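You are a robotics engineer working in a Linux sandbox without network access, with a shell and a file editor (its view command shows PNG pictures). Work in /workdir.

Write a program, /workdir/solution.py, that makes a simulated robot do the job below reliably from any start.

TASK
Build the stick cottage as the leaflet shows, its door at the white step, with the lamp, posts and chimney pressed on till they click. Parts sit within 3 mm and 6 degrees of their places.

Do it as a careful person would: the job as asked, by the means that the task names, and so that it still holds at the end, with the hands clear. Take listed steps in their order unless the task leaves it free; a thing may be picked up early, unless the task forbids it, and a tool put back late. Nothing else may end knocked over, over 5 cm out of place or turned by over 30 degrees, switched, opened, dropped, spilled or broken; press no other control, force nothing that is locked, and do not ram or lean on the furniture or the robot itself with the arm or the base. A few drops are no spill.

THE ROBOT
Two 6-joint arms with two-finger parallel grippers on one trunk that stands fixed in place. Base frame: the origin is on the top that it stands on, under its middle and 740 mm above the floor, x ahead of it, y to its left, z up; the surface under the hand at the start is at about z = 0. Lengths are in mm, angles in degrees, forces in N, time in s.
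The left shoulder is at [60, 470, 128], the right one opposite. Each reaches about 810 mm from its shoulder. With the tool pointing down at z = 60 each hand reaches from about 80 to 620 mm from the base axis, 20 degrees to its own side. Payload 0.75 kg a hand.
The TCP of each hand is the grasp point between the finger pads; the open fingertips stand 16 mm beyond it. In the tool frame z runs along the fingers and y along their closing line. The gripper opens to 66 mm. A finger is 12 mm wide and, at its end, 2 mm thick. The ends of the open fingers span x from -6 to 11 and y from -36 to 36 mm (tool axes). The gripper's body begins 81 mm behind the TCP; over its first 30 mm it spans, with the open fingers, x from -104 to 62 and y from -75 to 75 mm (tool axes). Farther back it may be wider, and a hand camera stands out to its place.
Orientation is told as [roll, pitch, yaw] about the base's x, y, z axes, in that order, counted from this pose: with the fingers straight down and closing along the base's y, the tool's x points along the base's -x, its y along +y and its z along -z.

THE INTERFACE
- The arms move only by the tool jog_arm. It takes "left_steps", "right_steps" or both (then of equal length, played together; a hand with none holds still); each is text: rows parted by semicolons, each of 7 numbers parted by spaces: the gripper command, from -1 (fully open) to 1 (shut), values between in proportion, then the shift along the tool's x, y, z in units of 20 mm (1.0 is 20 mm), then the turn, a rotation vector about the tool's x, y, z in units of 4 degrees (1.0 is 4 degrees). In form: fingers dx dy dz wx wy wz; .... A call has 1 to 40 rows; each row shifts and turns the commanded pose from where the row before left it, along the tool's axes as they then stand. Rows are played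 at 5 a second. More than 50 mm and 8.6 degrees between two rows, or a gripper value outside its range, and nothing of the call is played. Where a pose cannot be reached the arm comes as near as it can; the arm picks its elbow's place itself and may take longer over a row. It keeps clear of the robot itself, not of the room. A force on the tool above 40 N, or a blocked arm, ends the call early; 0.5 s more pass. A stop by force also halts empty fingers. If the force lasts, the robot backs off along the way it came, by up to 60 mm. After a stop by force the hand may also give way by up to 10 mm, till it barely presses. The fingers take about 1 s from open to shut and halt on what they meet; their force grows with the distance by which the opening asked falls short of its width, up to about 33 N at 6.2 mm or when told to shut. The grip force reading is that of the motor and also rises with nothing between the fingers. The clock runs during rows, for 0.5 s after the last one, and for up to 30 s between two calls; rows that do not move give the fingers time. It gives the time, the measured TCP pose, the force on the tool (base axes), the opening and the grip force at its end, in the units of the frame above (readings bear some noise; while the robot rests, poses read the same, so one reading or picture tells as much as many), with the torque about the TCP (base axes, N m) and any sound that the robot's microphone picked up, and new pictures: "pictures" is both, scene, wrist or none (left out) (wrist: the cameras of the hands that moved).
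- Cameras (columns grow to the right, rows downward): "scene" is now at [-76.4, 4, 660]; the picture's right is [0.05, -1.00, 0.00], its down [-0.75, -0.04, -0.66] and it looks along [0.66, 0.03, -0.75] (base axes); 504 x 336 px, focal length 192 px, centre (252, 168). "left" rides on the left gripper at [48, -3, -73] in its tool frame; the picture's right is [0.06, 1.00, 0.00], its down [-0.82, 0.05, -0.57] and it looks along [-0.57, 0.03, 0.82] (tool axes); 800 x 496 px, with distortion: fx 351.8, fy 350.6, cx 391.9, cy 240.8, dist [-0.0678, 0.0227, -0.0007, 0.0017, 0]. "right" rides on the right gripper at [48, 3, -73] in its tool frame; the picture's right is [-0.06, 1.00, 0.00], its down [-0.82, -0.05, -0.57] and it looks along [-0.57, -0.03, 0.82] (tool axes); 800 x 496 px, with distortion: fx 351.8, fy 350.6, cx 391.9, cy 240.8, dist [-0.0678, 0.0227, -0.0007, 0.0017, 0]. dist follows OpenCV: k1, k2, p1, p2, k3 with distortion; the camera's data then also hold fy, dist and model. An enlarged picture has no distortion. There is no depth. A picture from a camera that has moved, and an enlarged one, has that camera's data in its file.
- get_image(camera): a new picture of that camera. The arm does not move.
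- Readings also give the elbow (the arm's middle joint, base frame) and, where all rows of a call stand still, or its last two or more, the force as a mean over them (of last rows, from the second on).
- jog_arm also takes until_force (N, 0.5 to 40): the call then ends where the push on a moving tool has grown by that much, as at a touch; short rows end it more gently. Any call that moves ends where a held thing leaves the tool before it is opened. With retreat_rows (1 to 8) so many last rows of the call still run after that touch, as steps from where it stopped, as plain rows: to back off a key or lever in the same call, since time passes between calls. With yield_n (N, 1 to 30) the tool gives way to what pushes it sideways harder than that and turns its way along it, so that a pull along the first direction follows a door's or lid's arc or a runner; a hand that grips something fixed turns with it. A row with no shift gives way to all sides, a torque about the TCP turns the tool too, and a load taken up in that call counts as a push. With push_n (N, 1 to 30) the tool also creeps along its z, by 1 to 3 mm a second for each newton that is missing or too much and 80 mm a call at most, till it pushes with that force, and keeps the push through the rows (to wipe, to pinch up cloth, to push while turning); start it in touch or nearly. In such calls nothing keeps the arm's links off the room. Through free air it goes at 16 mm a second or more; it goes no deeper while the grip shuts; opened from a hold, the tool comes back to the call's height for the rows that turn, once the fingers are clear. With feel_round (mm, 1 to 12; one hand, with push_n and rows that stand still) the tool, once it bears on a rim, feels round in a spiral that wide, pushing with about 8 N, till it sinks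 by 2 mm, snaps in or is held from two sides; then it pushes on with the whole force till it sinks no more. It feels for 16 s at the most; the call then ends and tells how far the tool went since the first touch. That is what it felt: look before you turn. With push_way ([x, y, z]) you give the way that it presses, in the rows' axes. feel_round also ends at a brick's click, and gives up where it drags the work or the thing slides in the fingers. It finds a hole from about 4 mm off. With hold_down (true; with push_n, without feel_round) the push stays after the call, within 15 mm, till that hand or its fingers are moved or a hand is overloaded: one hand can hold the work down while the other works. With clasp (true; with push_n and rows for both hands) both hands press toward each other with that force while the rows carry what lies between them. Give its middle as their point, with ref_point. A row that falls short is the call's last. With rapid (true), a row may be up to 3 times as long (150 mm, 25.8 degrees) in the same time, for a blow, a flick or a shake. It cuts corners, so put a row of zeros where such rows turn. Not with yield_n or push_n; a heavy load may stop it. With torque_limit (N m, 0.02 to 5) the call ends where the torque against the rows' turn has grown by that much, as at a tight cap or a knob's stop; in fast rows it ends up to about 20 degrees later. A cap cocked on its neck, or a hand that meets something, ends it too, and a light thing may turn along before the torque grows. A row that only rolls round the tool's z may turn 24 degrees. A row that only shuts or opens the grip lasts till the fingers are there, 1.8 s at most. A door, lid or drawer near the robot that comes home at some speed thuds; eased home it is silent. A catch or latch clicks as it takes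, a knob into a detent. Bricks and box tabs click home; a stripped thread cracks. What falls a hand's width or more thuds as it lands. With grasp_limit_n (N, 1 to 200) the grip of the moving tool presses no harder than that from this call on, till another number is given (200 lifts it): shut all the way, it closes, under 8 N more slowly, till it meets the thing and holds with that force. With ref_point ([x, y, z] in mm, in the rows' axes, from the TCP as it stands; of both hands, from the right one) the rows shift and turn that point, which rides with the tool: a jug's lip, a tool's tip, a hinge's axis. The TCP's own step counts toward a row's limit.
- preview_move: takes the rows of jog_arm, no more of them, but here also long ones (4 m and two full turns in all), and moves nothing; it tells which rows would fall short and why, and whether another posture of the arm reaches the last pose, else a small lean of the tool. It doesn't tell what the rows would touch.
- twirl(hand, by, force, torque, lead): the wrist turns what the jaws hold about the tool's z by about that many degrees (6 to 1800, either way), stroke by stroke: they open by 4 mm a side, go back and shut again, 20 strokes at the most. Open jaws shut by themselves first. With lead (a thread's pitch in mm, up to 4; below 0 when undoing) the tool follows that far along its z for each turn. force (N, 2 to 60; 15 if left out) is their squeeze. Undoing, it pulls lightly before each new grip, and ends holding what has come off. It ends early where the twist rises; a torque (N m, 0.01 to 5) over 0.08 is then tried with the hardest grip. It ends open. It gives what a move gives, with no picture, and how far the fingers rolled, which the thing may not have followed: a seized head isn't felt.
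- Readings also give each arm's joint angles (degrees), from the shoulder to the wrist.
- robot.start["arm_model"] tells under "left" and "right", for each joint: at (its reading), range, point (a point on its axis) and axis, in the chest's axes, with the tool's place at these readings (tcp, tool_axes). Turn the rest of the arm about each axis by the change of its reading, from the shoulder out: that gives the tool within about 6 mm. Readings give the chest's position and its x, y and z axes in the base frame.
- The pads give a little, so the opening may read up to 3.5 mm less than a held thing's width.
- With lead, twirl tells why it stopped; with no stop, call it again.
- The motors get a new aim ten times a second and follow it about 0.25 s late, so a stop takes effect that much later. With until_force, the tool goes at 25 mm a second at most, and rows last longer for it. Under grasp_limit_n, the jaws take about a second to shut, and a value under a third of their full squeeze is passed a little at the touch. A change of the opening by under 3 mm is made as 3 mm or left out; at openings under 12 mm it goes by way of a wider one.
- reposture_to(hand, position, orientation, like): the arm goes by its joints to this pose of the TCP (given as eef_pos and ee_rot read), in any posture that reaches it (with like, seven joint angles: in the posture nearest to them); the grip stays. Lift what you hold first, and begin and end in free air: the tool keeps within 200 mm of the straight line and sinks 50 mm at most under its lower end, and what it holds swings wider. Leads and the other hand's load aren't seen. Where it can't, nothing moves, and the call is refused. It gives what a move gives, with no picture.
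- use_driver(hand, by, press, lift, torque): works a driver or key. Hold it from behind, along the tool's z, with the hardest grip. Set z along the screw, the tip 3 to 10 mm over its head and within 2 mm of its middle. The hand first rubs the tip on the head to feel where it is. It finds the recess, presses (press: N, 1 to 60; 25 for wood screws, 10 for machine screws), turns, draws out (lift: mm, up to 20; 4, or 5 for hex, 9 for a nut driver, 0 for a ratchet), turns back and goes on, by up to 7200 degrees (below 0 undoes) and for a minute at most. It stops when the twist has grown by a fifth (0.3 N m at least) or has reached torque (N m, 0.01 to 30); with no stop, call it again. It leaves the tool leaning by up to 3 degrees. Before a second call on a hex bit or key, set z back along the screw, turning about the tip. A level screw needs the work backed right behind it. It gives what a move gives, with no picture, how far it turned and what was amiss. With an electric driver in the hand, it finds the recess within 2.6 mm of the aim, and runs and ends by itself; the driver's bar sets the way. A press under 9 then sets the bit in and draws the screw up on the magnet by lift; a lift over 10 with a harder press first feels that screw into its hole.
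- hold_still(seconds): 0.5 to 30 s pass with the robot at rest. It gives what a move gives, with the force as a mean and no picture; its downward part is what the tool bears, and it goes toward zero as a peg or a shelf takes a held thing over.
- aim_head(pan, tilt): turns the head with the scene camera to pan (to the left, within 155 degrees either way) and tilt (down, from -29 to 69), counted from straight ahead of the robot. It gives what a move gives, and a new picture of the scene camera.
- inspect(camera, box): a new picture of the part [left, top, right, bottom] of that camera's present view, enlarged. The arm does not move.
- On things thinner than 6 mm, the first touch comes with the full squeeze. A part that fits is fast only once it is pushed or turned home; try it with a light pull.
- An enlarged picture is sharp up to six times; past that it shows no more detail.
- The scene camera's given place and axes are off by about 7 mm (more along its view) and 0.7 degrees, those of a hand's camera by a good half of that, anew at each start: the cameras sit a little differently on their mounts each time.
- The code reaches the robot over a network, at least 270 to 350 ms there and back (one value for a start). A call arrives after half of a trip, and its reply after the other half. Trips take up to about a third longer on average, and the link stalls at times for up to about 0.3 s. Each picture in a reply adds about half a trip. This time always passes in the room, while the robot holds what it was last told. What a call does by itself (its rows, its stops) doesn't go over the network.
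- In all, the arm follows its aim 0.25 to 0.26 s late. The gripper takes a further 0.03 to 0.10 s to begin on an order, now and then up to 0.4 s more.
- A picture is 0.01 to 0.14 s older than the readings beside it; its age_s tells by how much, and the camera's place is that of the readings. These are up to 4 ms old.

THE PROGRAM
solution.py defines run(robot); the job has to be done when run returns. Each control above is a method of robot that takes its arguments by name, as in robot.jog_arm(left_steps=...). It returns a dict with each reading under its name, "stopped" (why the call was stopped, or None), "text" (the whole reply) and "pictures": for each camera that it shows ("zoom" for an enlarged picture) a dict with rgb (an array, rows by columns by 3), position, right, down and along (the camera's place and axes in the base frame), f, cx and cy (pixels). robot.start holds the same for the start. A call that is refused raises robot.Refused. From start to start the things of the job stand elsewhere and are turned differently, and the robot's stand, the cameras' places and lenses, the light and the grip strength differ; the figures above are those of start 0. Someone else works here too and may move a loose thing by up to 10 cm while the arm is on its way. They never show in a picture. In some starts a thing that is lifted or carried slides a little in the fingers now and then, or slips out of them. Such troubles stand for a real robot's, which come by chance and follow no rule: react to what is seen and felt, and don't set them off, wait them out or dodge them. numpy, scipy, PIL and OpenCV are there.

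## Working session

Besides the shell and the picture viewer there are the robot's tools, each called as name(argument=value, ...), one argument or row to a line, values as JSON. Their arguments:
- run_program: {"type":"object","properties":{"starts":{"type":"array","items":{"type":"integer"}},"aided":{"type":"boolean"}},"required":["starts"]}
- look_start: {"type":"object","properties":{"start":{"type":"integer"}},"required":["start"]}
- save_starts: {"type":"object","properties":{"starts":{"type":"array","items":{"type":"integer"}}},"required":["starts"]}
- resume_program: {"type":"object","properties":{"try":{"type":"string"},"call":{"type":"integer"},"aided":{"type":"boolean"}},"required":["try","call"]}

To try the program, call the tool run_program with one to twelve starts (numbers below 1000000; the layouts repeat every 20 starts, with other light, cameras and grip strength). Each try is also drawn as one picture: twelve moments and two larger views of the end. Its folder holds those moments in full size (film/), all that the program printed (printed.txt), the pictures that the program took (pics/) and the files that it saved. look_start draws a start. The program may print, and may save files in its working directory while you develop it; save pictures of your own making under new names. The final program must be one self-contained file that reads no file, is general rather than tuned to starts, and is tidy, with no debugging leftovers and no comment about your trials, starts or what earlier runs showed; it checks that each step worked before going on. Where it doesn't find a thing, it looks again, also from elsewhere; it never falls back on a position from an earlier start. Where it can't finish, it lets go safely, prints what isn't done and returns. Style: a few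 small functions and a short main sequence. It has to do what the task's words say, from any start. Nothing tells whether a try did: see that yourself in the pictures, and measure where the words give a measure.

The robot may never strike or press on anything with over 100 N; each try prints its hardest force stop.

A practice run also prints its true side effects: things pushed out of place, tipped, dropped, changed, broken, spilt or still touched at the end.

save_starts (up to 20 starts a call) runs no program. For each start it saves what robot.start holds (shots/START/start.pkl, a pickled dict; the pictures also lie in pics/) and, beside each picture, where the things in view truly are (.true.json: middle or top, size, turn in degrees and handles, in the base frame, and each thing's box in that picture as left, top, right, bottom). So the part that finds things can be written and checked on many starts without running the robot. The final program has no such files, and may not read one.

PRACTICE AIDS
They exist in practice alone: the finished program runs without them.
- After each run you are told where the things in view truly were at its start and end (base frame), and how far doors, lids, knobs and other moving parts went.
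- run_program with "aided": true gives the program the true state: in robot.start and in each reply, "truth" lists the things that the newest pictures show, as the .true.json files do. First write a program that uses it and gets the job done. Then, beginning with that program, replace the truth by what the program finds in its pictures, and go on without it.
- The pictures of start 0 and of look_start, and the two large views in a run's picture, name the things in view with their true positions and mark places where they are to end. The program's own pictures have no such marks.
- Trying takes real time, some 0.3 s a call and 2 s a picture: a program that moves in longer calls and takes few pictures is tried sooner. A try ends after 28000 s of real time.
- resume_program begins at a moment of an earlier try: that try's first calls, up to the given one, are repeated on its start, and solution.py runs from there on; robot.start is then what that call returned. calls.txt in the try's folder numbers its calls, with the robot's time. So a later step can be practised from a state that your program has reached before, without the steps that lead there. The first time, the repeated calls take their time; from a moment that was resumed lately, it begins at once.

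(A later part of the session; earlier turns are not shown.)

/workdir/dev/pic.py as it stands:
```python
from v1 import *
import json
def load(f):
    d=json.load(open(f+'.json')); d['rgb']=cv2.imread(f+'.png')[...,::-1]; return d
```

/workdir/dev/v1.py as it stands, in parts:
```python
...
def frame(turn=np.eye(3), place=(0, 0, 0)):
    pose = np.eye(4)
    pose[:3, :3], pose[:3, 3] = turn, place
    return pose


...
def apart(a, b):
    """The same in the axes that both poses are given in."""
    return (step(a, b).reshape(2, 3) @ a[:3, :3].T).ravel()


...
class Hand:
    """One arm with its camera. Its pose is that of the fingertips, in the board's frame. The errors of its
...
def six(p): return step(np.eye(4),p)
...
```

run_program(
  starts=[3,4,15,19],
  aided=true,
)

```text
start 3: the program crashed; ended at 747 s after 329 calls; force stops 0; side effects: none; picture: runs/021_start3/film.png
truly, at the start (base frame, mm): cottage plot middle [364.0, -70.0, 29.0], turned -90.0 degrees; plain wall middle [426.0, 235.0, 54.0], turned 0.0 degrees; window wall middle [309.0, 175.0, 54.0], turned 0.0 degrees; window wall middle [426.0, -385.0, 54.0], turned 0.0 degrees; door wall middle [309.0, -385.0, 54.0], turned 0.0 degrees; cottage roof middle [409.0, -265.0, 50.0], turned -90.0 degrees; battery puck lamp middle [274.0, -220.0, 32.0], turned -90.0 degrees; grooved post middle [319.0, 55.0, 59.0], turned -90.0 degrees; grooved post middle [409.0, 55.0, 59.0], turned -90.0 degrees; grooved post middle [319.0, 110.0, 59.0], turned -90.0 degrees; grooved post middle [409.0, 110.0, 59.0], turned -90.0 degrees; chimney stack middle [274.0, -305.0, 34.0], turned -90.0 degrees; blue craft board middle [364.0, -70.0, 16.0], turned -90.0 degrees; stick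 cottage leaflet middle [643.0, -95.0, 133.0], turned -88.0 degrees
truly, at the end (base frame, mm): cottage plot middle [354.0, -68.0, 29.0], turned -89.0 degrees; plain wall middle [356.0, -92.0, 59.0], turned -55.0 degrees; window wall middle [354.0, -23.0, 68.0], turned 1.0 degrees; window wall middle [360.0, -180.0, 21.0], turned -1.0 degrees; door wall middle [309.0, -69.0, 68.0], turned 91.0 degrees; cottage roof middle [409.0, -265.0, 50.0], turned -90.0 degrees; battery puck lamp middle [354.0, -68.0, 46.0], turned -89.0 degrees; grooved post middle [310.0, -114.0, 63.0], turned -86.0 degrees; grooved post middle [405.0, -74.0, 41.0], turned -180.0 degrees; grooved post middle [309.0, -24.0, 63.0], turned -88.0 degrees; grooved post middle [386.0, 24.0, 35.0], turned -147.0 degrees; chimney stack middle [274.0, -305.0, 34.0], turned -90.0 degrees; blue craft board middle [364.0, -70.0, 16.0], turned -90.0 degrees; stick cottage leaflet middle [643.0, -95.0, 133.0], turned -88.0 degrees
85  0.04 -1.19  0.1  -0.13  0.01]
  held [ 0.06  0.18  0.38  0.01  0.14 -0.03] 0 w 2.9
     plot [-9.2   1.83  1.25] 0.57 [0. 0. 0.] [-0.09  0.46 -0.12] [ 0.65 -0.17 -0.12]
     held change [ 0.34 -0.35 -0.17 -0.31 -0.78  0.2 ] 0.75 [ 0.  0. -0.] [-0.66  0.17 -0.1 ] [-0.26 -0.79  0.43]
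   by sight   [-1.2  -1.49 -1.88 -0.83  0.61 -0.25]
   by reading [-0.91  0.47 -0.07 -1.02  0.59 -0.31]
   by reading [-0.63  0.09 -0.06  0.2   0.01  0.02]
     plot [-9.14  1.84  1.26] 0.58 [ 0.  0. -0.] [-0.07  0.47 -0.08] [ 0.62 -0.15 -0.09]
     held change [ 0.28  0.32  0.36 -0.01 -0.02  0.02] 0.78 [-0.  0.  0.] [-1.17  0.3  -0.51] [-0.21 -0.81  0.05]
   by sight   [ 0.86 -0.34 -0.54  0.18  0.07  0.02]
   by reading [-0.8   0.2   0.01  0.08 -0.06 -0.12]
   by reading [-0.51  0.49  0.21  0.08  0.04 -0.11]
   by reading [ 0.58  0.89 -0.09  0.08  0.14 -0.1 ]
   by reading [-0.58 -1.18  0.12  0.19 -0.16 -0.13]
   by reading [-0.71  0.2  -0.89  0.08  0.04 -0.01]
  in [-2.35  0.21 51.21 -0.09  0.1  -0.27] [-2.9, -7.2, -2.2] None
     plot [-9.91  0.97  1.53] 0.6 [0. 0. 0.] [-0.39  0.11 -0.48] [ 0.53 -0.23 -0.21]
     held change [-0.01 -0.06 -0.22 -0.06  0.24  0.09] 0.79 [-0. -0.  0.] [-0.17  0.13 -0.38] [-0.14 -0.68  0.12]
  in by sight [-0.62  0.37 51.05 -0.23  0.34 -0.51]
  down [ 1.   -0.83  4.21 -0.27 -0.04 -0.04] [0.9, 0.8, 8.7] None
  press 4 [ 0.94 -0.6   2.71 -0.07 -0.25 -0.15] [-0.2, 1.9, 10.0] None 
     plot [-10.26   1.46   1.25] 0.61 [-0.  0. -0.] [-0.18  0.13 -0.24] [ 0.52 -0.21 -0.12]
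  FINAL door wall [ 0.31  0.    0.57 -0.23 -0.2  -0.39] 0.87
===== roof lean 0 t 740.9
Traceback (most recent call last):
  File "solution.py", line 811, in run
    take(site, hand, part)
    ~~~~^^^^^^^^^^^^^^^^^^
  File "solution.py", line 711, in take
    site.travel(hand, at(z=6) @ above @ part.pose @ grasp)
    ~~~~~~~~~~~^^^^^^^^^^^^^^^^^^^^^^^^^^^^^^^^^^^^^^^^^^^
  File "solution.py", line 653, in travel
    hand.go(start, end, goal)
    ~~~~~~~^^^^^^^^^^^^^^^^^^
  File "solution.py", line 512, in go
    return self.follow(self.path(poses[1:]), **options)
                       ~~~~~~~~~^^^^^^^^^^^
  File "solution.py", line 502, in path
    raise Trouble(f"the {self.name} arm does not reach that far")
<run_path>.Trouble: the right arm does not reach that far

start 4: the program crashed; ended at 97 s after 39 calls; force stops 0; side effects: none; picture: runs/021_start4/film.png
truly, at the start (base frame, mm): cottage plot middle [364.0, 80.0, 29.0], turned -90.0 degrees; plain wall middle [426.0, 385.0, 54.0], turned 0.0 degrees; window wall middle [309.0, 325.0, 54.0], turned 0.0 degrees; window wall middle [426.0, -235.0, 54.0], turned 0.0 degrees; door wall middle [309.0, -235.0, 54.0], turned 0.0 degrees; cottage roof middle [409.0, -115.0, 50.0], turned -90.0 degrees; battery puck lamp middle [274.0, -70.0, 32.0], turned -90.0 degrees; grooved post middle [319.0, 205.0, 59.0], turned -90.0 degrees; grooved post middle [409.0, 205.0, 59.0], turned -90.0 degrees; grooved post middle [319.0, 260.0, 59.0], turned -90.0 degrees; grooved post middle [409.0, 260.0, 59.0], turned -90.0 degrees; chimney stack middle [274.0, -155.0, 34.0], turned -90.0 degrees; blue craft board middle [364.0, 80.0, 16.0], turned -90.0 degrees; stick cottage leaflet middle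 [638.0, -18.0, 133.0], turned -89.0 degrees
truly, at the end (base frame, mm): cottage plot middle [366.0, 81.0, 29.0], turned -90.0 degrees; plain wall middle [426.0, 385.0, 54.0], turned 0.0 degrees; window wall middle [309.0, 325.0, 54.0], turned 0.0 degrees; window wall middle [426.0, -235.0, 54.0], turned 0.0 degrees; door wall middle [309.0, -235.0, 54.0], turned 0.0 degrees; cottage roof middle [409.0, -115.0, 50.0], turned -90.0 degrees; battery puck lamp middle [366.0, 81.0, 46.0], turned -91.0 degrees; grooved post middle [319.0, 205.0, 59.0], turned -90.0 degrees; grooved post middle [409.0, 205.0, 59.0], turned -90.0 degrees; grooved post middle [319.0, 260.0, 59.0], turned -90.0 degrees; grooved post middle [409.0, 260.0, 59.0], turned -90.0 degrees; chimney stack middle [274.0, -155.0, 34.0], turned -90.0 degrees; blue craft board middle [364.0, 80.0, 16.0], turned -90.0 degrees; stick cottage leaflet middle [638.0, -18.0, 133.0], turned -89.0 degrees
4   7.74 -14.62   0.69   0.14   0.04]
===== lamp lean 20 t 15.2
  seen [-0.54  0.17 -0.    0.1  -0.1  -0.16] 0.45 hand [-10.91   1.64 -33.89  -0.37   0.27  -0.11]
  seen [-0.25 -0.35 -0.    0.12 -0.17  0.04] 0.37 hand [-1.43 -0.53  0.16  0.03  0.17  0.25]
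  held [-0.42 -0.29 -0.02  1.23 -1.23  0.11] 0.4 w 38.4
     plot [-0.01 -0.49 -0.17] 0.94 [ 0.09 -0.11  0.09] [ 0.  0. -0.] [-0.01  0.27  0.14]
     held change [ 1.03  0.22  0.02 -0.32 -1.96  0.18] 0.43 [-0.   -0.03  0.05] [0. 0. 0.] [0. 0. 0.]
   by sight   [-2.24 -3.4  -3.49 -0.14  2.01 -0.62]
   by reading [ 0.1   0.7   0.81 -0.03  0.01  0.09]
   by reading [-0.21 -0.09  1.02 -0.03  0.01  0.28]
     plot [-0.04 -0.25 -0.05] 0.94 [-0.01 -0.02  0.01] [0. 0. 0.] [0.01 0.04 0.02]
     held change [-1.02 -0.29  2.26  0.99 -0.1  -0.18] 0.43 [-0.02 -0.01  0.04] [0. 0. 0.] [0. 0. 0.]
   by sight   [ 0.45 -0.2  -1.57 -1.04  0.05  0.48]
   by reading [ 1.19  0.32 -3.53  0.16  0.22  0.07]
   by reading [-0.67 -0.14  2.87  0.11  0.09  0.06]
     plot [-0.   -0.15 -0.01] 0.94 [ 0.01  0.03 -0.02] [-0.  0. -0.] [-0.03 -0.06 -0.01]
     held change [ 0.66  0.37 -1.76 -0.34  0.39 -0.18] 0.38 [ 0.1   0.09 -0.23] [-0.  0.  0.] [-0.  0.  0.]
   by sight   [-1.74 -0.8   4.26  0.45 -0.27  0.25]
   by reading [ 1.61  1.58 -3.35  0.59 -0.33  0.09]
   by reading [-1.23 -0.46  4.06  0.59 -0.33  0.18]
   by reading [ 0.18  1.53 -1.92  0.68 -0.3   0.4 ]
  in [ 1.16  1.93  5.76  0.35 -0.16 -0.47] [5.7, 13.5, 2.7] None
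  press 6 [-0.25  0.1   2.17 -0.23  0.33 -0.54] [-2.6, -2.4, 1.9] None 
  press 20 [-0.56  0.03  0.18 -0.15  0.6  -0.59] [-4.1, -7.0, 14.2] None SNAP
Traceback (most recent call last):
  File "solution.py", line 812, in run
    put(site, hand, part)
    ~~~^^^^^^^^^^^^^^^^^^
  File "solution.py", line 793, in put
    hand.go(at(z=part.shape.corners[:, 2].max() + 15 - inv(part.held)[2, 3]) @ hand.pose, pace=8)
    ~~~~~~~^^^^^^^^^^^^^^^^^^^^^^^^^^^^^^^^^^^^^^^^^^^^^^^^^^^^^^^^^^^^^^^^^^^^^^^^^^^^^^^^^^^^^^
  File "solution.py", line 512, in go
    return self.follow(self.path(poses[1:]), **options)
                       ~~~~~~~~~^^^^^^^^^^^
  File "solution.py", line 502, in path
    raise Trouble(f"the {self.name} arm does not reach that far")
<run_path>.Trouble: the right arm does not reach that far

start 15: the program ran to its end; ended at 941 s after 401 calls; force stops 0; side effects: none; picture: runs/021_start15/film.png
truly, at the start (base frame, mm): cottage plot middle [214.0, -20.0, 29.0], turned -90.0 degrees; plain wall middle [276.0, 285.0, 54.0], turned 0.0 degrees; window wall middle [159.0, 225.0, 54.0], turned 0.0 degrees; window wall middle [276.0, -335.0, 54.0], turned 0.0 degrees; door wall middle [159.0, -335.0, 54.0], turned 0.0 degrees; cottage roof middle [259.0, -215.0, 50.0], turned -90.0 degrees; battery puck lamp middle [124.0, -170.0, 32.0], turned -90.0 degrees; grooved post middle [169.0, 105.0, 59.0], turned -90.0 degrees; grooved post middle [259.0, 105.0, 59.0], turned -90.0 degrees; grooved post middle [169.0, 160.0, 59.0], turned -90.0 degrees; grooved post middle [259.0, 160.0, 59.0], turned -90.0 degrees; chimney stack middle [124.0, -255.0, 34.0], turned -90.0 degrees; blue craft board middle [214.0, -20.0, 16.0],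 turned -90.0 degrees; stick cottage leaflet middle [490.0, -65.0, 133.0], turned -92.0 degrees
truly, at the end (base frame, mm): cottage plot middle [212.0, -16.0, 29.0], turned -94.0 degrees; plain wall middle [258.0, -24.0, 74.0], turned -96.0 degrees; window wall middle [215.0, 29.0, 68.0], turned -4.0 degrees; window wall middle [210.0, -56.0, 68.0], turned 3.0 degrees; door wall middle [167.0, -13.0, 68.0], turned 86.0 degrees; cottage roof middle [304.0, -194.0, 50.0], turned -90.0 degrees; battery puck lamp middle [212.0, -16.0, 46.0], turned -95.0 degrees; grooved post middle [164.0, -58.0, 63.0], turned -92.0 degrees; grooved post middle [254.0, -65.0, 64.0], turned -94.0 degrees; grooved post middle [171.0, 32.0, 63.0], turned -94.0 degrees; grooved post middle [261.0, 25.0, 63.0], turned -94.0 degrees; chimney stack middle [216.0, -42.0, 59.0], turned -83.0 degrees; blue craft board middle [214.0, -20.0, 16.0], turned -90.0 degrees; stick cottage leaflet middle [490.0, -65.0, 133.0], turned -92.0 degrees
]
   by sight   [ 2.03  4.7  -1.98  4.18 -1.69 -1.04]
   by reading [-0.09  0.93 -0.22 -0.05  0.27  0.02]
   by reading [-0.25  0.68  1.03  0.27  0.2  -0.26]
   by reading [ 0.1  -0.73 -0.18  0.1   0.44 -0.25]
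  in [-1.17 -1.35 -0.85 -4.47  2.    0.86] [-5.2, -10.9, -2.8] None
  press 4 [-0.   -2.13 -4.23 -5.1   1.88  0.93] [-3.3, -8.6, -2.7] None 
     plot [-0.9   3.37 -4.24] 0.79 [-0.  0.  0.] [0.04 1.12 0.22] [-1.55 -0.05  0.07]
  FINAL roof [ 1.04 -1.57  0.34  1.19  0.88 -2.83] 0.19
  truth [('cottage plot', [212.0, -16.0, 29.0], -94.0), ('cottage roof', [304.0, -194.0, 50.0], -90.0), ('chimney stack', [124.0, -255.0, 34.0], -90.0)]
===== chimney lean 0 t 839.7
  seen [ 0.22 -0.06 -0.    0.04 -0.23  0.44] 0.85 hand [ -2.81  -0.11 -39.28   0.13  -0.99  -0.08]
  seen [-0.26 -0.08 -0.    0.23  0.12 -0.46] 0.87 hand [-1.11  1.04 -0.22  0.18  0.11 -0.66]
  held [ 0.09 -0.98  0.18 -0.07 -0.05 -0.09] 0.85 w 17.0
     plot [-1.52  3.34 -4.32] 0.4 [ 0.22  0.02 -0.02] [-0.02 -0.93  1.35] [-0.85  0.04  0.19]
     held change [ 0.69  0.61 -0.97  0.09 -1.02 -1.47] 0.64 [-0.15 -0.35  0.61] [ 0.21  0.35 -0.09] [-0.1   0.73 -0.08]
   by sight   [-3.39 -4.62  0.98 -0.41  1.12  1.38]
   by reading [-0.22  0.72 -0.64  0.53  0.12  0.11]
   by reading [ 0.73 -0.97  0.13  0.12  0.06 -0.03]
   by reading [-0.18  0.75  0.5   0.33  0.04 -0.03]
   by reading [-0.62  0.01 -0.36  0.23 -0.06 -0.01]
     plot [-1.43  3.4  -4.24] 0.41 [ 0.01  0.04 -0.08] [-0.11  0.08  1.31] [-1.   -0.1  -0.01]
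     held change [ 0.22 -0.5  -0.24 -1.26 -0.22 -0.65] 0.54 [-0.23 -0.89  1.4 ] [ 0.22 -0.46 -0.23] [ 0.06 -0.31 -0.01]
   by sight   [-0.37 -0.21 -0.18  1.51  0.1   0.77]
   by reading [ 0.46  0.54 -1.01  0.18  0.29 -0.1 ]
   by reading [-0.72  0.48  1.27 -0.03  0.1  -0.04]
   by reading [ 0.63 -0.56 -0.76 -0.03  0.2  -0.11]
  in [-0.54 -0.49 -0.65 -1.47 -0.3  -0.82] [-0.4, -1.5, 1.0] None
  press 6 [-0.97 -1.76 -7.6  -2.36 -0.08 -0.91] [-0.2, -1.0, 1.5] None 
  press 20 [ -1.01  -5.62 -22.6   -4.76   0.35  -0.83] [-0.7, -1.5, 1.8] None 
  press 26 [  0.33  -6.79 -27.94  -5.36   0.05  -0.8 ] [-0.1, 0.8, 2.1] None 
  press 31 [  0.19  -7.69 -32.61  -5.96   0.26  -0.8 ] [-0.2, 1.1, 2.7] None 
     plot [-1.28  3.37 -4.3 ] 0.41 [ 0.06  0.06 -0.09] [-1.51 -0.43 -0.05] [-1.05 -0.05  0.09]
  FINAL chimney [ 1.01  2.21  0.68 -0.51  0.2  -0.38] 0.18
  truth [('cottage plot', [212.0, -16.0, 29.0], -94.0), ('cottage roof', [304.0, -194.0, 50.0], -90.0), ('chimney stack', [216.0, -42.0, 59.0], -83.0)]

start 19: the program crashed; ended at 562 s after 247 calls; force stops 0; side effects: none; picture: runs/021_start19/film.png
truly, at the start (base frame, mm): cottage plot middle [216.0, 39.0, 29.0], turned -89.0 degrees; plain wall middle [275.0, 345.0, 54.0], turned 1.0 degrees; window wall middle [158.0, 283.0, 54.0], turned 1.0 degrees; window wall middle [281.0, -275.0, 54.0], turned 1.0 degrees; door wall middle [164.0, -277.0, 54.0], turned 1.0 degrees; cottage roof middle [263.0, -156.0, 50.0], turned -89.0 degrees; battery puck lamp middle [127.0, -112.0, 32.0], turned -89.0 degrees; grooved post middle [169.0, 163.0, 59.0], turned -89.0 degrees; grooved post middle [259.0, 164.0, 59.0], turned -89.0 degrees; grooved post middle [169.0, 218.0, 59.0], turned -89.0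 degrees; grooved post middle [259.0, 219.0, 59.0], turned -89.0 degrees; chimney stack middle [128.0, -197.0, 34.0], turned -89.0 degrees; stick cottage leaflet middle [495.0, 14.0, 133.0], turned -88.0 degrees; blue craft board middle [216.0, 39.0, 16.0], turned -89.0 degrees
truly, at the end (base frame, mm): cottage plot middle [213.0, 39.0, 29.0], turned -89.0 degrees; plain wall middle [258.0, 40.0, 68.0], turned -88.0 degrees; window wall middle [212.0, 85.0, 68.0], turned 1.0 degrees; window wall middle [281.0, -275.0, 54.0], turned 1.0 degrees; door wall middle [164.0, -277.0, 54.0], turned 1.0 degrees; cottage roof middle [263.0, -156.0, 50.0], turned -89.0 degrees; battery puck lamp middle [213.0, 39.0, 46.0], turned -89.0 degrees; grooved post middle [169.0, -7.0, 63.0], turned -88.0 degrees; grooved post middle [259.0, -5.0, 63.0], turned -88.0 degrees; grooved post middle [167.0, 83.0, 63.0], turned -88.0 degrees; grooved post middle [257.0, 85.0, 63.0], turned -88.0 degrees; chimney stack middle [128.0, -197.0, 34.0], turned -89.0 degrees; blue craft board middle [216.0, 39.0, 16.0], turned -89.0 degrees; stick cottage leaflet middle [495.0, 14.0, 133.0], turned -88.0 degrees
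0.27]
     plot [-2.6   0.25  0.79] 0.63 [ 0.29  0.25 -0.08] [-0.24 -2.56 -0.1 ] [-0.76 -0.18 -0.13]
     held change [ 0.28 -0.06  0.27 -0.04  0.14  0.13] 0.9 [ 0.27  0.09 -0.45] [-0.15  1.86 -0.34] [ 0.06 -0.22 -0.04]
   by sight   [-0.19 -0.4  -0.48  0.29  0.44 -0.37]
  in [ 0.19  0.54 49.88 -0.12 -0.35  0.26] [-3.2, 7.1, -1.8] None
     plot [-2.75  0.17  0.69] 0.64 [-0.1   0.28 -0.05] [-0.02 -1.27  0.01] [-0.38 -0.07 -0.06]
     held change [ 0.47  0.02  0.32  0.08 -0.17 -0.1 ] 0.89 [ 0.03  0.14 -0.95] [ 0.01  1.86 -0.55] [ 0.3  -0.33  0.17]
  in by sight [ 0.8   0.5  50.57 -0.03 -0.57  0.22]
  down [ 0.44 -0.3   2.74 -0.04 -0.14  0.03] [-1.4, -1.6, 2.9] None
  press 4 [-0.17  0.45 -1.35  0.06 -0.04  0.03] [-0.7, -2.7, 3.0] None 
     plot [-2.74  0.48  0.76] 0.64 [-0.04  0.19 -0.02] [-0.04 -1.58 -0.03] [-0.24 -0.07 -0.05]
  FINAL left window wall [ 0.01  0.65 -1.45  0.07  0.18 -0.11] 0.94
      look left [ 0.15  1.75 -0.44 -1.06 -0.49  0.24] [0.33 0.28 0.24 0.08 0.06 0.04] 140.1
===== right window wall lean 0 t 95.9
Traceback (most recent call last):
  File "solution.py", line 811, in run
    take(site, hand, part)
    ~~~~^^^^^^^^^^^^^^^^^^
  File "solution.py", line 711, in take
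    site.travel(hand, at(z=6) @ above @ part.pose @ grasp)
    ~~~~~~~~~~~^^^^^^^^^^^^^^^^^^^^^^^^^^^^^^^^^^^^^^^^^^^
  File "solution.py", line 653, in travel
    hand.go(start, end, goal)
    ~~~~~~~^^^^^^^^^^^^^^^^^^
  File "solution.py", line 512, in go
    return self.follow(self.path(poses[1:]), **options)
           ~~~~~~~~~~~^^^^^^^^^^^^^^^^^^^^^^^^^^^^^^^^^
  File "solution.py", line 495, in follow
    return self.drive(aims, **options)
           ~~~~~~~~~~^^^^^^^^^^^^^^^^^
  File "solution.py", line 482, in drive
    self.play(steps[first:first + 40], **options)
    ~~~~~~~~~^^^^^^^^^^^^^^^^^^^^^^^^^^^^^^^^^^^^
  File "solution.py", line 470, in play
    self.take(self.robot.jog_arm(**{self.name + "_steps": text}, **options))
              ~~~~~~~~~~~~~~~~~~^^^^^^^^^^^^^^^^^^^^^^^^^^^^^^^^^^^^^^^^^^^
Refused: row 10 steps farther than a row can; nothing moved
```

```bash
cd /workdir; cut -c1-150 runs/021_start3/printed.txt | grep -v "by reading" | head -60
```

```text
scene True [-0.94 -1.42  7.6   0.01 -0.09  0.14]
===== lamp lean 0 t 15.8
  seen [0. 0. 0. 0. 0. 0.] 0 hand [  0.84   3.51 -35.5   -0.4   -0.2    0.28]
  seen [0. 0. 0. 0. 0. 0.] 0 hand [-1.   -1.25 -0.05  0.25 -0.21  0.58]
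  held [-0.94  1.04  0.09  0.16  0.21  0.5 ] 0 w 38.6
     plot [-0.06  0.27  0.15] 0.74 [ 0.  0. -0.] [ 0.    0.63 -0.14] [ 0.08 -0.34 -0.14]
     held change [ 1.24 -1.52 -0.26 -0.92 -3.28  0.21] 0.63 [ 0.  0. -0.] [-0.13 -0.49 -0.36] [ 0.03 -0.17  0.05]
   by sight   [-6.03  0.59 -3.69  0.25  3.56 -0.34]
     plot [-0.05  0.29  0.22] 0.74 [ 0.  0. -0.] [-0.12  0.61  0.1 ] [ 0.08 -0.37 -0.2 ]
     held change [ 0.12 -0.18 -0.07 -0.08 -0.41  0.04] 0.57 [0. 0. 0.] [-0.05 -0.46 -0.25] [-0.   -0.01  0.05]
   by sight   [ 0.17 -0.02  0.07  0.09  0.41  0.03]
  in [ 0.25 -0.31  1.61 -0.02 -0.62 -0.06] [1.0, 2.2, 2.2] None
  press 6 [ 0.01 -0.35  0.92 -0.12 -0.51 -0.05] [-2.8, -1.5, 7.2] None 
  press 20 [-0.2  -0.4  -0.89 -0.22 -0.52  0.05] [0.1, 0.5, 22.6] None SNAP
     plot [-0.39  0.84  0.13] 0.75 [ 0. -0.  0.] [-0.16  0.36  0.29] [-0.02 -0.19 -0.1 ]
  FINAL lamp [ 0.1  -0.3  -1.51 -0.12  0.19  0.15] 0.5
===== back right post lean 40 t 8.3
  seen [-0.35 -0.98 -0.   -0.04  0.03  0.1 ] 0.67 hand [-25.59  -0.6  -32.34  -0.56  -0.14   0.68]
  seen [ 0.25 -0.49  0.   -0.01  0.06 -0.99] 0.67 hand [-1.31 -4.49  0.81 -0.54 -0.1  -0.69]
  held [ 0.42  0.49  0.44 -0.8  -0.96 -3.36] 0.5 w 15.0
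     plot [-0.98  0.77 -0.  ] 0.74 [0.07 0.16 0.01] [-0.  0. -0.] [-0.08 -0.11  0.04]
     held change [ 1.06 -1.07  0.03 -1.98 -0.88 -0.39] 0.73 [-0.01  0.29  0.02] [0. 0. 0.] [ 0.68 -0.12  0.77]
   by sight   [-1.68  0.89 -5.67  2.2   1.33 -0.03]
     plot [-0.91  0.69  0.09] 0.74 [ 0.2   0.05 -0.07] [ 0. -0.  0.] [-0.13 -0.03 -0.04]
     held change [-0.27 -0.48  0.16 -0.47  0.17 -1.05] 0.73 [-0.05  0.67  0.03] [-0.  0.  0.] [ 0.59 -0.14  0.39]
   by sight   [ 2.39 -0.8  -0.25  0.46 -0.24  1.08]
     plot [-0.84  0.68  0.15] 0.74 [ 0.41  0.05 -0.11] [-0.  0.  0.] [-0.2  -0.03 -0.08]
     held change [-0.25  0.41 -0.26  0.62  0.21 -0.02] 0.75 [-0.01  0.18 -0.07] [ 0. -0.  0.] [ 0.62 -0.14  0.46]
   by sight   [ 2.49 -1.73  0.57 -0.54 -0.12  0.16]
  in [ 2.64 -1.34  7.58 -0.42 -0.44 -0.12] [8.8, -12.2, 4.5] None
  press 6 [ 2.47 -0.45  7.58 -0.42 -0.44 -0.1 ] [-0.4, -0.3, 4.1] None 
  press 20 [ 2.1   3.44  7.55  0.16 -0.36 -0.38] [7.7, -10.6, 20.8] None 
  press 26 [ 1.79  6.57  4.63  1.04 -0.1  -0.7 ] [-2.3, 3.9, 22.2] None 
  press 31 [ -0.8   23.33 -32.28   5.44   2.02  -0.82] [1.0, 1.1, 15.8] None 
     plot [-2.49 -3.45  1.44] 0.78 [ 0.37 -0.04 -0.12] [-0.  0. -0.] [-0.24  0.04 -0.15]
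  FINAL back right post [ 0.42  0.43 -3.09  2.61  2.13  0.07] 0.2
===== front right post lean 30 t 165.2
  seen [ 0.13 -0.63  0.   -0.06 -0.14 -0.62] 0.69 hand [-25.7   -4.18 -40.83  -0.66  -1.1    0.09]
  seen [ 0.16 -0.46 -0.   -0.17  0.21 -0.19] 0.61 hand [ 0.86 -1.56 -1.27 -0.27  0.5  -0.1 ]
  held [ 0.96 -1.21  0.03 -0.22 -0.93 -1.62] 0.53 w 15.0
     plot [-2.2  -3.34  1.31] 0.49 [-0.46  0.33  0.06] [ 0.  0. -0.] [ 0.11 -0.08  0.03]
     held change [-0.36 -1.04  0.25 -1.5   0.19 -0.69] 0.71 [ 0.01 -0.09 -0.05] [ 0. -0.  0.] [-0.08  0.04 -0.24]
   by sight   [ 0.85 -0.56 -0.59  1.42 -0.03  0.26]
     plot [-2.13 -3.38  1.34] 0.56 [-0.32  0.35 -0.07] [0. 0. 0.] [ 0.05 -0.07  0.02]
     held change [0.18 0.11 0.07 0.41 0.03 1.87] 0.71 [-0.    0.02 -0.05] [-0. -0.  0.] [ 0.27 -0.1   0.15]
   by sight   [ 2.23 -0.73  1.58 -0.54 -0.1  -1.52]
  in [ 1.55 -0.28  3.37  0.24 -0.38  1.58] [1.8, -0.5, 3.8] None
  press 6 [ 1.63  0.18  1.24  0.55 -0.3   1.72] [-1.6, 5.6, 8.1] None 
  press 20 [ 1.31  0.94 -0.27  0.85 -0.22  1.66] [5.3, -9.0, 23.0] None SNAP
     plot [-3.33 -2.47  1.22] 0.56 [ 0.49  0.05 -0.01] [0. 0. 0.] [-0.04 -0.03 -0.03]
  FINAL front right post [-0.77 -0.07 -0.93 -0.    0.4   1.13] 0.81
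===== back left post lean 20 t 240.5
  seen [ 0.18 -0.15  0.   -0.1  -0.12  0.08] 0.78 hand [-12.43   0.5  -37.81   0.39  -0.06  -0.02]
  seen [-0.27 -1.09  0.    0.18  0.22 -0.85] 0.68 hand [ 2.12 -1.7  -2.95 -0.65 -0.06 -1.14]
  held [ 1.33 -3.39 -1.91 -0.72 -1.2  -0.95] 0.7 w 15.2
     plot [-3.77 -2.44  1.24] 0.54 [ 0.2   0.51 -0.17] [ 0. -0.  0.] [-0.23 -0.12 -0.04]
     held change [-0.32 -0.81  0.04 -1.2   0.32  0.95] 0.74 [ 0.01 -0.52 -0.55] [0. 0. 0.] [0.09 0.03 0.25]
   by sight   [-1.31  1.09 -1.28  1.43 -0.13 -0.97]
     plot [-3.72 -2.5   1.19] 0.56 [ 0.11  0.18 -0.11] [0. 0. 0.] [-0.19 -0.08  0.  ]
     held change [-0.24  0.01 -0.56 -0.17  0.21 -0.44] 0.8 [ 0.01 -0.6  -0.66] [0. 0. 0.] [0.49 0.02 0.58]
```

View /workdir/runs/021_start3/film.png

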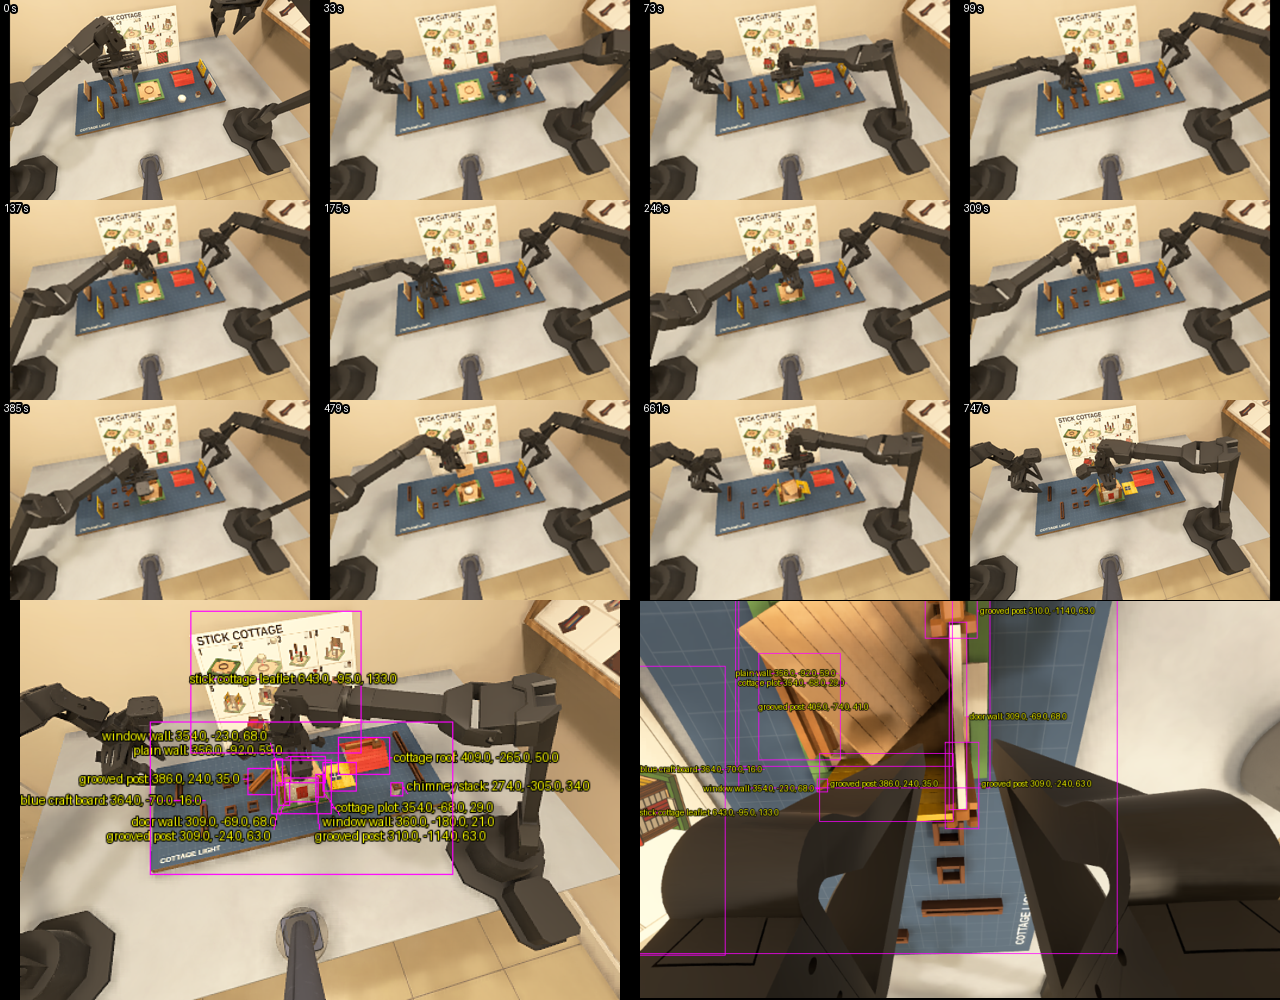

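```bash
cd /workdir; cat > /tmp/j1.py <<'E'
from v1 import *
import sys
L=pickle.load(open(sys.argv[1]+'/log.pkl','rb')); n=0
for i,l in enumerate(L):
    if l[0]=='in':
        _,name,a0,h0,end,back,a1,h1=l
        same=L[i-2][0]=='in' or (L[i-2][0]=='creep' and L[i-3][0]=='in')
        cr=L[i+1][2] if i+1<len(L) and L[i+1][0]=='creep' else None
        if not same: print('--',name,a1.round(0),'back',back)
        if int(sys.argv[2])<=n<int(sys.argv[3]): print('   ',''.join('+-0'[0 if x>0 else 1 if x<0 else 2] for x in h0),''.join('+-0'[0 if x>0 else 1 if x<0 else 2] for x in h1),'want',end-a0,'err',a1-end,'' if cr is None else f'creep {cr}')
        n+=1
        if n>=int(sys.argv[3]): break
E
./py /tmp/j1.py runs/021_start3 0 42
```

```text
-- right [ 49.   3. 117.  -1.  60.  49.] back [ 0.   -1.15 -1.16 -0.    2.3   0.  ]
    +++--+ -++--- want [-0.43  0.6   0.77 -0.12 -0.93 -0.64] err [-0.03 -0.14 -0.4   0.27  0.58 -0.37] 
-- right [52. 34. 70. -1. 75. 52.] back [-0.   -0.63 -1.26  0.    1.89 -0.01]
    ++-+++ -++--- want [-0.51  0.64  0.1  -0.02 -1.01 -0.29] err [-0.29 -0.07 -0.61  0.19  0.05 -0.64] creep [-0.02  0.01  0.02  0.06 -0.1  -0.03]
    -++--- -++--- want [-0.72  1.2  -1.28  3.02  2.12 -1.07] err [ 0.08 -0.18  0.37  0.01 -0.33  0.39] 
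    -++--- -++--- want [-0.08  0.06 -0.17 -0.    0.11 -0.08] err [-0.02  0.21 -0.41 -0.13  0.36 -0.09] 
    -++--- -++--- want [ 0.08 -0.07  0.17  0.   -0.1   0.07] err [-0.   -0.08  0.19  0.14 -0.11 -0.23] creep [-0.    0.05 -0.11  0.01  0.04 -0.01]
-- left [ 40.  23.  88.  38.  50. -74.] back [ 0.   -0.76 -1.22 -1.07  1.52  1.67]
    ++++-- -+++-- want [-0.07  1.01 -0.22  0.52  0.02 -0.09] err [-0.43  0.64 -0.71 -0.14  0.49 -0.15] 
-- left [ 54.  52.  39.  22.  58. -41.] back [-0.    0.07 -2.43 -0.58  2.15  1.13]
    ++--++ --++-- want [-0.05  0.06  0.94  0.48 -1.03 -0.44] err [ 0.07 -0.29 -0.31 -0.43 -0.02  0.41] creep [ 0.13 -0.73  1.31  0.1  -0.47 -0.15]
    --++-- --++-- want [ 0.17  3.74 -7.01 -1.63  5.29  2.82] err [-0.15  1.97 -3.46 -0.15  1.52  0.73] 
    --++-- --++-- want [ 0.11 -1.73  2.99  0.18 -1.2  -0.43] err [ 0.   -0.39  0.79  0.06 -0.52 -0.42] creep [ 0.13 -0.87  1.61  0.06 -0.6  -0.12]
    --++-- --++-- want [ 0.22  0.85 -1.76 -1.36  0.58  1.83] err [-0.15  1.37 -2.63 -0.06  1.52  0.46] 
    --++-- --++-- want [ 0.09 -0.7   1.27  0.06 -0.56 -0.14] err [-0.07 -0.71  1.42  0.28 -1.19 -0.6 ] 
    --++-- --++-- want [ 0.07 -0.54  1.2   0.09 -0.64 -0.2 ] err [ 0.1  -0.11  0.25 -0.34  0.01  0.22] 
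    --++-- --++-- want [ 0.    0.5  -1.12 -0.12  0.58  0.26] err [-0.09 -0.21  0.52  0.29 -0.27 -0.49] creep [ 0.14 -0.86  1.6   0.03 -0.67 -0.09]
    --++-- --++-- want [-0.1   1.38 -2.76 -0.22  1.32  0.47] err [-0.05  1.22 -2.96 -0.51  1.53  0.84] 
-- left [ 52.  14.  97.  22.  49. -54.] back [ 0.   -0.75 -1.35 -0.76  1.91  1.16]
    --++-- -+++-- want [-0.58  1.71 -0.18  0.19  0.04 -1.03] err [ 0.01  0.61 -0.83 -0.27  0.15  0.49] 
-- left [ 63.  44.  49.  11.  60. -30.] back [ 0.   -0.13 -2.05 -0.29  2.12  0.61]
    ++++-- -+++-- want [-0.39  0.49  0.44 -0.17 -0.78  0.02] err [-0.09 -0.22  0.35 -0.23 -0.29  0.17] creep [ 0.18 -0.42  0.74 -0.02 -0.19  0.13]
    -+++-- --++-- want [ 0.29  1.88 -3.82 -1.35  2.97  1.48] err [-0.14  1.   -2.32 -0.03  1.42  0.1 ] 
    --++-- --++-- want [ 0.12 -0.86  2.04  0.07 -1.18 -0.16] err [ 0.02  0.21 -0.05 -0.12 -0.22  0.1 ] 
    --++-- --++-- want [ 0.03 -0.28  0.17 -0.03  0.1   0.06] err [-0.09 -0.14 -0.02  0.03  0.18 -0.07] 
    --++-- --++-- want [ 0.09  0.14  0.02 -0.02 -0.18  0.06] err [ 0.02  0.27 -0.76  0.13  0.78 -0.15] 
    --++-- --++-- want [-0.1   0.16 -0.1   0.05 -0.03 -0.12] err [ 0.07 -0.3   0.98 -0.02 -0.94 -0.12] creep [ 0.13 -0.4   0.69  0.05 -0.17  0.03]
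    --++-- --++-- want [-0.48  0.15 -0.41  1.12  0.2  -2.26] err [-0.34  0.37 -0.59  0.2   0.19 -0.11] 
    --++-- --++-- want [ 0.31 -0.51  0.89 -0.1  -0.44  0.23] err [ 0.03  0.12 -0.06 -0.01 -0.17 -0.04] 
-- left [ 41.  21.  82.  14.  64. -57.] back [ 0.   -0.51 -1.55 -0.27  1.98  0.65]
    -+++-- -+++-- want [ 0.3   0.1   0.66 -0.26 -1.1   0.17] err [-0.05  0.38 -0.39  0.02 -0.01 -0.42] 
-- left [ 52.  45.  46.  10.  75. -40.] back [ 0.    0.07 -2.42 -0.12  2.29  0.53]
    ++--++ --++-- want [-0.39 -0.1   1.85  0.04 -1.7  -0.45] err [-0.18  0.46 -1.02 -0.    0.24 -0.11] creep [ 0.09 -0.63  1.15  0.05 -0.41 -0.02]
    --++-- --++-- want [ 0.42  1.27 -2.42 -0.97  2.25 -0.09] err [-0.17  0.63 -1.53 -0.13  0.81 -0.08] 
    --++-- --++-- want [ 0.24 -0.81  1.88 -0.01 -1.09  0.02] err [ 0.1   0.06  0.06  0.08 -0.04  0.3 ] 
    --++-- --++-- want [-0.16  0.12 -0.4   0.02  0.31 -0.1 ] err [ 0.05 -0.01  0.36 -0.08 -0.42 -0.01] creep [ 0.16 -0.66  1.24 -0.04 -0.45  0.13]
    --++-- --+--- want [-0.16  0.87 -2.08 -0.02  1.21  0.08] err [-0.26  0.63 -1.17  0.03  0.52 -0.39] 
    --+--- --+--- want [ 0.27 -0.75  1.38 -0.04 -0.68  0.14] err [ 0.04  0.16 -0.38  0.06  0.04  0.29] 
    --+--- --++-- want [-0.09 -0.42  0.91  0.04 -0.46 -0.19] err [-0.08  0.09 -0.57  0.07  0.79 -0.19] 
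    --++-- --+--- want [ 0.04  0.39 -0.35 -0.01 -0.04  0.04] err [ 0.03 -0.37  1.04 -0.27 -1.03 -0.19] 
-- left [  56.   18.   84.   -2.   77. -128.] back [ 0.   -0.48 -1.62 -0.    2.1   0.01]
    +-+--- -++--- want [-0.64  1.35  0.21  0.19 -0.44 -1.41] err [-0.02  0.38 -0.85  0.28 -0.13 -0.22] 
-- left [  64.   53.   29.   -2.  101. -117.] back [ 0.    1.21 -4.66  0.01  3.44  0.05]
    ++-+++ --+--- want [-0.33 -0.23  2.35 -0.1  -2.16 -0.16] err [-0.44  1.47 -2.24 -0.2   0.66 -0.41] creep [-0.03 -1.68  3.19 -0.09 -1.3  -0.  ]
    --+--- --+--- want [-0.09 -1.98  3.19  1.68 -2.11 -0.59] err [ 0.05  1.1  -2.34  0.33  0.78  0.04] 
    --+--- --+--- want [-0.21 -2.06  4.15 -0.02 -2.08 -0.3 ] err [-0.02  0.38 -0.89  0.11  0.54  0.19] creep [-0.02 -1.34  2.57 -0.13 -1.03  0.01]
    --+--- --+--- want [ 0.1   1.48 -2.53  0.01  1.04  0.15] err [ 0.03  1.14 -1.71 -0.16  0.68 -0.28] 
    --+--- --+--- want [ 0.05 -0.92  1.3  -0.   -0.38  0.04] err [ 0.08 -0.38  0.46  0.19 -0.44  0.12] 
    --+--- --+--- want [-0.17 -0.33  0.88 -0.01 -0.54 -0.2 ] err [ 0.07  0.17 -0.34 -0.08  0.33  0.18] creep [-0.01 -1.32  2.49 -0.11 -1.07 -0.  ]
    --+--- --+--- want [ 0.06  1.83 -3.45  0.01  1.61  0.13] err [-0.08  1.43 -2.91  0.23  1.56 -0.16] 
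    --+--- --+--- want [-0.03 -1.28  2.63 -0.01 -1.35 -0.09] err [ 0.01 -0.16  0.65  0.1  -0.67 -0.01] 
-- left [ 44.   4. 115. -40.  40.  66.] back [-0.   -1.06 -1.22  1.5   1.83 -2.01]
    -++--+ -++--+ want [ 0.36  1.29  0.12 -1.21 -0.84  1.57] err [-0.21 -0.17  0.28 -0.06 -0.64 -0.22] 
```

```bash
cd /workdir; cat > /tmp/j2.py <<'E'
from pic import *
import sys,glob
R=sys.argv[1]; L=pickle.load(open(R+'/log.pkl','rb'))
st=pickle.load(open('shots/3/start.pkl','rb'))
class Rb: start=st
H={n:Hand(Rb,n,np.eye(4)) for n in('left','right')}
for n in H: print(n,six(H[n].eye),six(H[n].mount))
fs={n:sorted(f[:-4] for f in glob.glob(f'{R}/pics/*{n}.png'))[1:] for n in H}; last={}; k=0
for i,l in enumerate(L):
    if l[0]=='play': last[l[1]]=l
    if l[0]=='creep':
        f=fs[l[1]].pop(0); d=json.load(open(f+'.json')); k+=1
        if l[1] in last and k<36:
            cam=frame(np.array([d['right'],d['down'],d['along']]).T,d['position']); h=H[l[1]]
            print(f[-9:],apart(last[l[1]][4],cam@inv(h.mount)),l[2],last[l[1]][3][2].round(),d['age_s'])
E
./py /tmp/j2.py runs/021_start3; sed -n 45,75p runs/021_start3/calls.txt | tr '\n' ';'
```

```text
left [ 45.71  -2.44 -88.93 -28.17 -26.37  83.87] [ 45.15  -1.12 -89.83 -28.18 -26.38  83.66]
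right [ 47.89   1.03 -94.93 -26.9  -28.33  90.28] [ 45.45   2.15 -89.26 -26.94 -28.51  90.15]
/005_left [-2.48  1.23 -0.1   0.15  0.12  0.01] [ 0.09 -0.39  0.46 -0.09  0.07  0.15] 102.0 0.046
008_right [-1.39  0.38  0.64  0.03  0.03 -0.01] [ 0.09 -0.26  0.15  0.02  0.1   0.13] 113.0 0.047
013_right [ 0.37  0.43  0.36  0.08 -0.01  0.  ] [-0.03  0.02 -0.1   0.05  0.01 -0.05] 117.0 0.035
017_right [0.15 0.23 0.14 0.02 0.06 0.01] [-0.03  0.04 -0.09  0.07  0.07 -0.08] 120.0 0.039
019_right [ 0.25  0.29  0.21  0.05 -0.02 -0.  ] [-0.01  0.   -0.05  0.02 -0.01 -0.02] 120.0 0.04
024_right [ 0.11  0.2  -0.21  0.08  0.01 -0.01] [-0.02  0.01  0.02  0.06 -0.1  -0.03] 70.0 0.038
032_right [0.18 0.26 0.09 0.02 0.   0.  ] [-0.    0.05 -0.11  0.01  0.04 -0.01] 69.0 0.052
044_right [ 0.58  0.18  0.45  0.02  0.05 -0.06] [-0.06  0.11 -0.27  0.05  0.18 -0.  ] 67.0 0.038
051_right [-1.62  0.21  0.29  0.1  -0.   -0.07] [ 0.02 -0.33  0.31  0.1  -0.03  0.06] 113.0 0.04
/055_left [-2.34  1.14 -0.01  0.13  0.07 -0.01] [ 0.1  -0.4   0.57 -0.07 -0.1   0.08] 88.0 0.031
/059_left [-2.61  0.94  0.15  0.12  0.06 -0.  ] [ 0.15 -0.41  0.6  -0.06 -0.14  0.11] 91.0 0.055
/061_left [-2.52  0.71  0.19  0.11  0.1  -0.03] [ 0.14 -0.36  0.5  -0.05 -0.07  0.12] 91.0 0.033
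/066_left [-2.47  0.93  0.22  0.07  0.08 -0.07] [ 0.13 -0.73  1.31  0.1  -0.47 -0.15] 39.0 0.051
/072_left [-2.46  1.04  0.08  0.11  0.09 -0.02] [ 0.13 -0.87  1.61  0.06 -0.6  -0.12] 33.0 0.041
/081_left [-2.26  0.93  0.11  0.07  0.04  0.01] [ 0.14 -0.86  1.6   0.03 -0.67 -0.09] 34.0 0.038
/096_left [-2.38  0.71  0.03  0.09  0.05 -0.05] [ 0.15 -0.79  1.48  0.02 -0.58 -0.1 ] 32.0 0.026
/102_left [-2.81  1.12  0.1   0.07  0.06 -0.05] [ 0.2  -0.41  0.54 -0.05 -0.08  0.16] 97.0 0.024
/105_left [-2.5   1.04 -0.25  0.09  0.09 -0.05] [ 0.17 -0.31  0.49 -0.   -0.09  0.1 ] 100.0 0.035
/108_left [-2.44  0.86  0.17  0.09  0.07  0.01] [ 0.2  -0.33  0.43 -0.09 -0.07  0.25] 101.0 0.026
/113_left [-2.57  0.86 -0.08  0.12  0.1  -0.03] [ 0.18 -0.42  0.74 -0.02 -0.19  0.13] 49.0 0.054
/123_left [-2.21  0.83  0.12  0.09  0.12 -0.07] [ 0.13 -0.4   0.69  0.05 -0.17  0.03] 46.0 0.047
/135_left [-2.08  0.64  0.19  0.09  0.09  0.  ] [ 0.15 -0.39  0.65 -0.02 -0.16  0.14] 41.0 0.036
/141_left [-2.54  1.03 -0.02  0.06  0.13  0.  ] [ 0.09 -0.41  0.63  0.03 -0.1   0.07] 82.0 0.05
/144_left [-2.66  0.81 -0.42  0.06  0.12 -0.07] [ 0.12 -0.34  0.62  0.04 -0.15  0.01] 87.0 0.044
/147_left [-2.6   0.9  -0.4   0.05  0.14  0.02] [ 0.11 -0.35  0.64  0.05 -0.17  0.08] 87.0 0.039
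/151_left [-2.33  1.16  0.02  0.05  0.1  -0.05] [ 0.09 -0.63  1.15  0.05 -0.41 -0.02] 46.0 0.05
/158_left [-2.71  1.1  -0.22  0.12  0.09  0.03] [ 0.16 -0.66  1.24 -0.04 -0.45  0.13] 45.0 0.046
/175_left [-2.4   0.8  -0.03  0.08  0.12 -0.03] [ 0.13 -0.6   1.11  0.03 -0.38  0.05] 40.0 0.047
/181_left [-0.95  3.69 -0.3   0.21 -0.04  0.01] [-0.09 -0.57  0.91 -0.15 -0.19 -0.04] 84.0 0.034
/184_left [-1.13  3.73 -0.03  0.22 -0.01  0.01] [-0.09 -0.54  0.86 -0.15 -0.14 -0.02] 90.0 0.054
/186_left [-0.85  3.55 -0.08  0.16 -0.05  0.08] [-0.1  -0.53  0.85 -0.14 -0.21  0.03] 89.0 0.042
/191_left [-1.14  3.68  0.27  0.23  0.01 -0.02] [-0.03 -1.68  3.19 -0.09 -1.3  -0.  ] 29.0 0.03
/197_left [-1.14  3.84 -0.26  0.24 -0.02  0.03] [-0.02 -1.34  2.57 -0.13 -1.03  0.01] 36.0 0.034
45 99.7 s get_image;46 101.9 s jog_arm;47 102.2 s get_image;48 104.3 s jog_arm;49 107.8 s jog_arm;50 111.8 s jog_arm;51 112.1 s get_image;52 112.7 s inspect;53 113.2 s inspect;54 118.5 s jog_arm;55 122.5 s jog_arm;56 122.8 s get_image;57 123.3 s inspect;58 123.8 s inspect;59 129.1 s jog_arm;60 133.1 s jog_arm;61 137.1 s jog_arm;62 141.1 s jog_arm;63 141.4 s get_image;64 142.0 s inspect;65 142.6 s inspect;66 147.8 s jog_arm;67 150.5 s jog_arm;68 152.3 s jog_arm;69 154.5 s jog_arm;70 156.3 s jog_arm;71 157.9 s jog_arm;72 161.3 s jog_arm;73 162.9 s jog_arm;74 165.2 s jog_arm;75 165.4 s get_image;
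```

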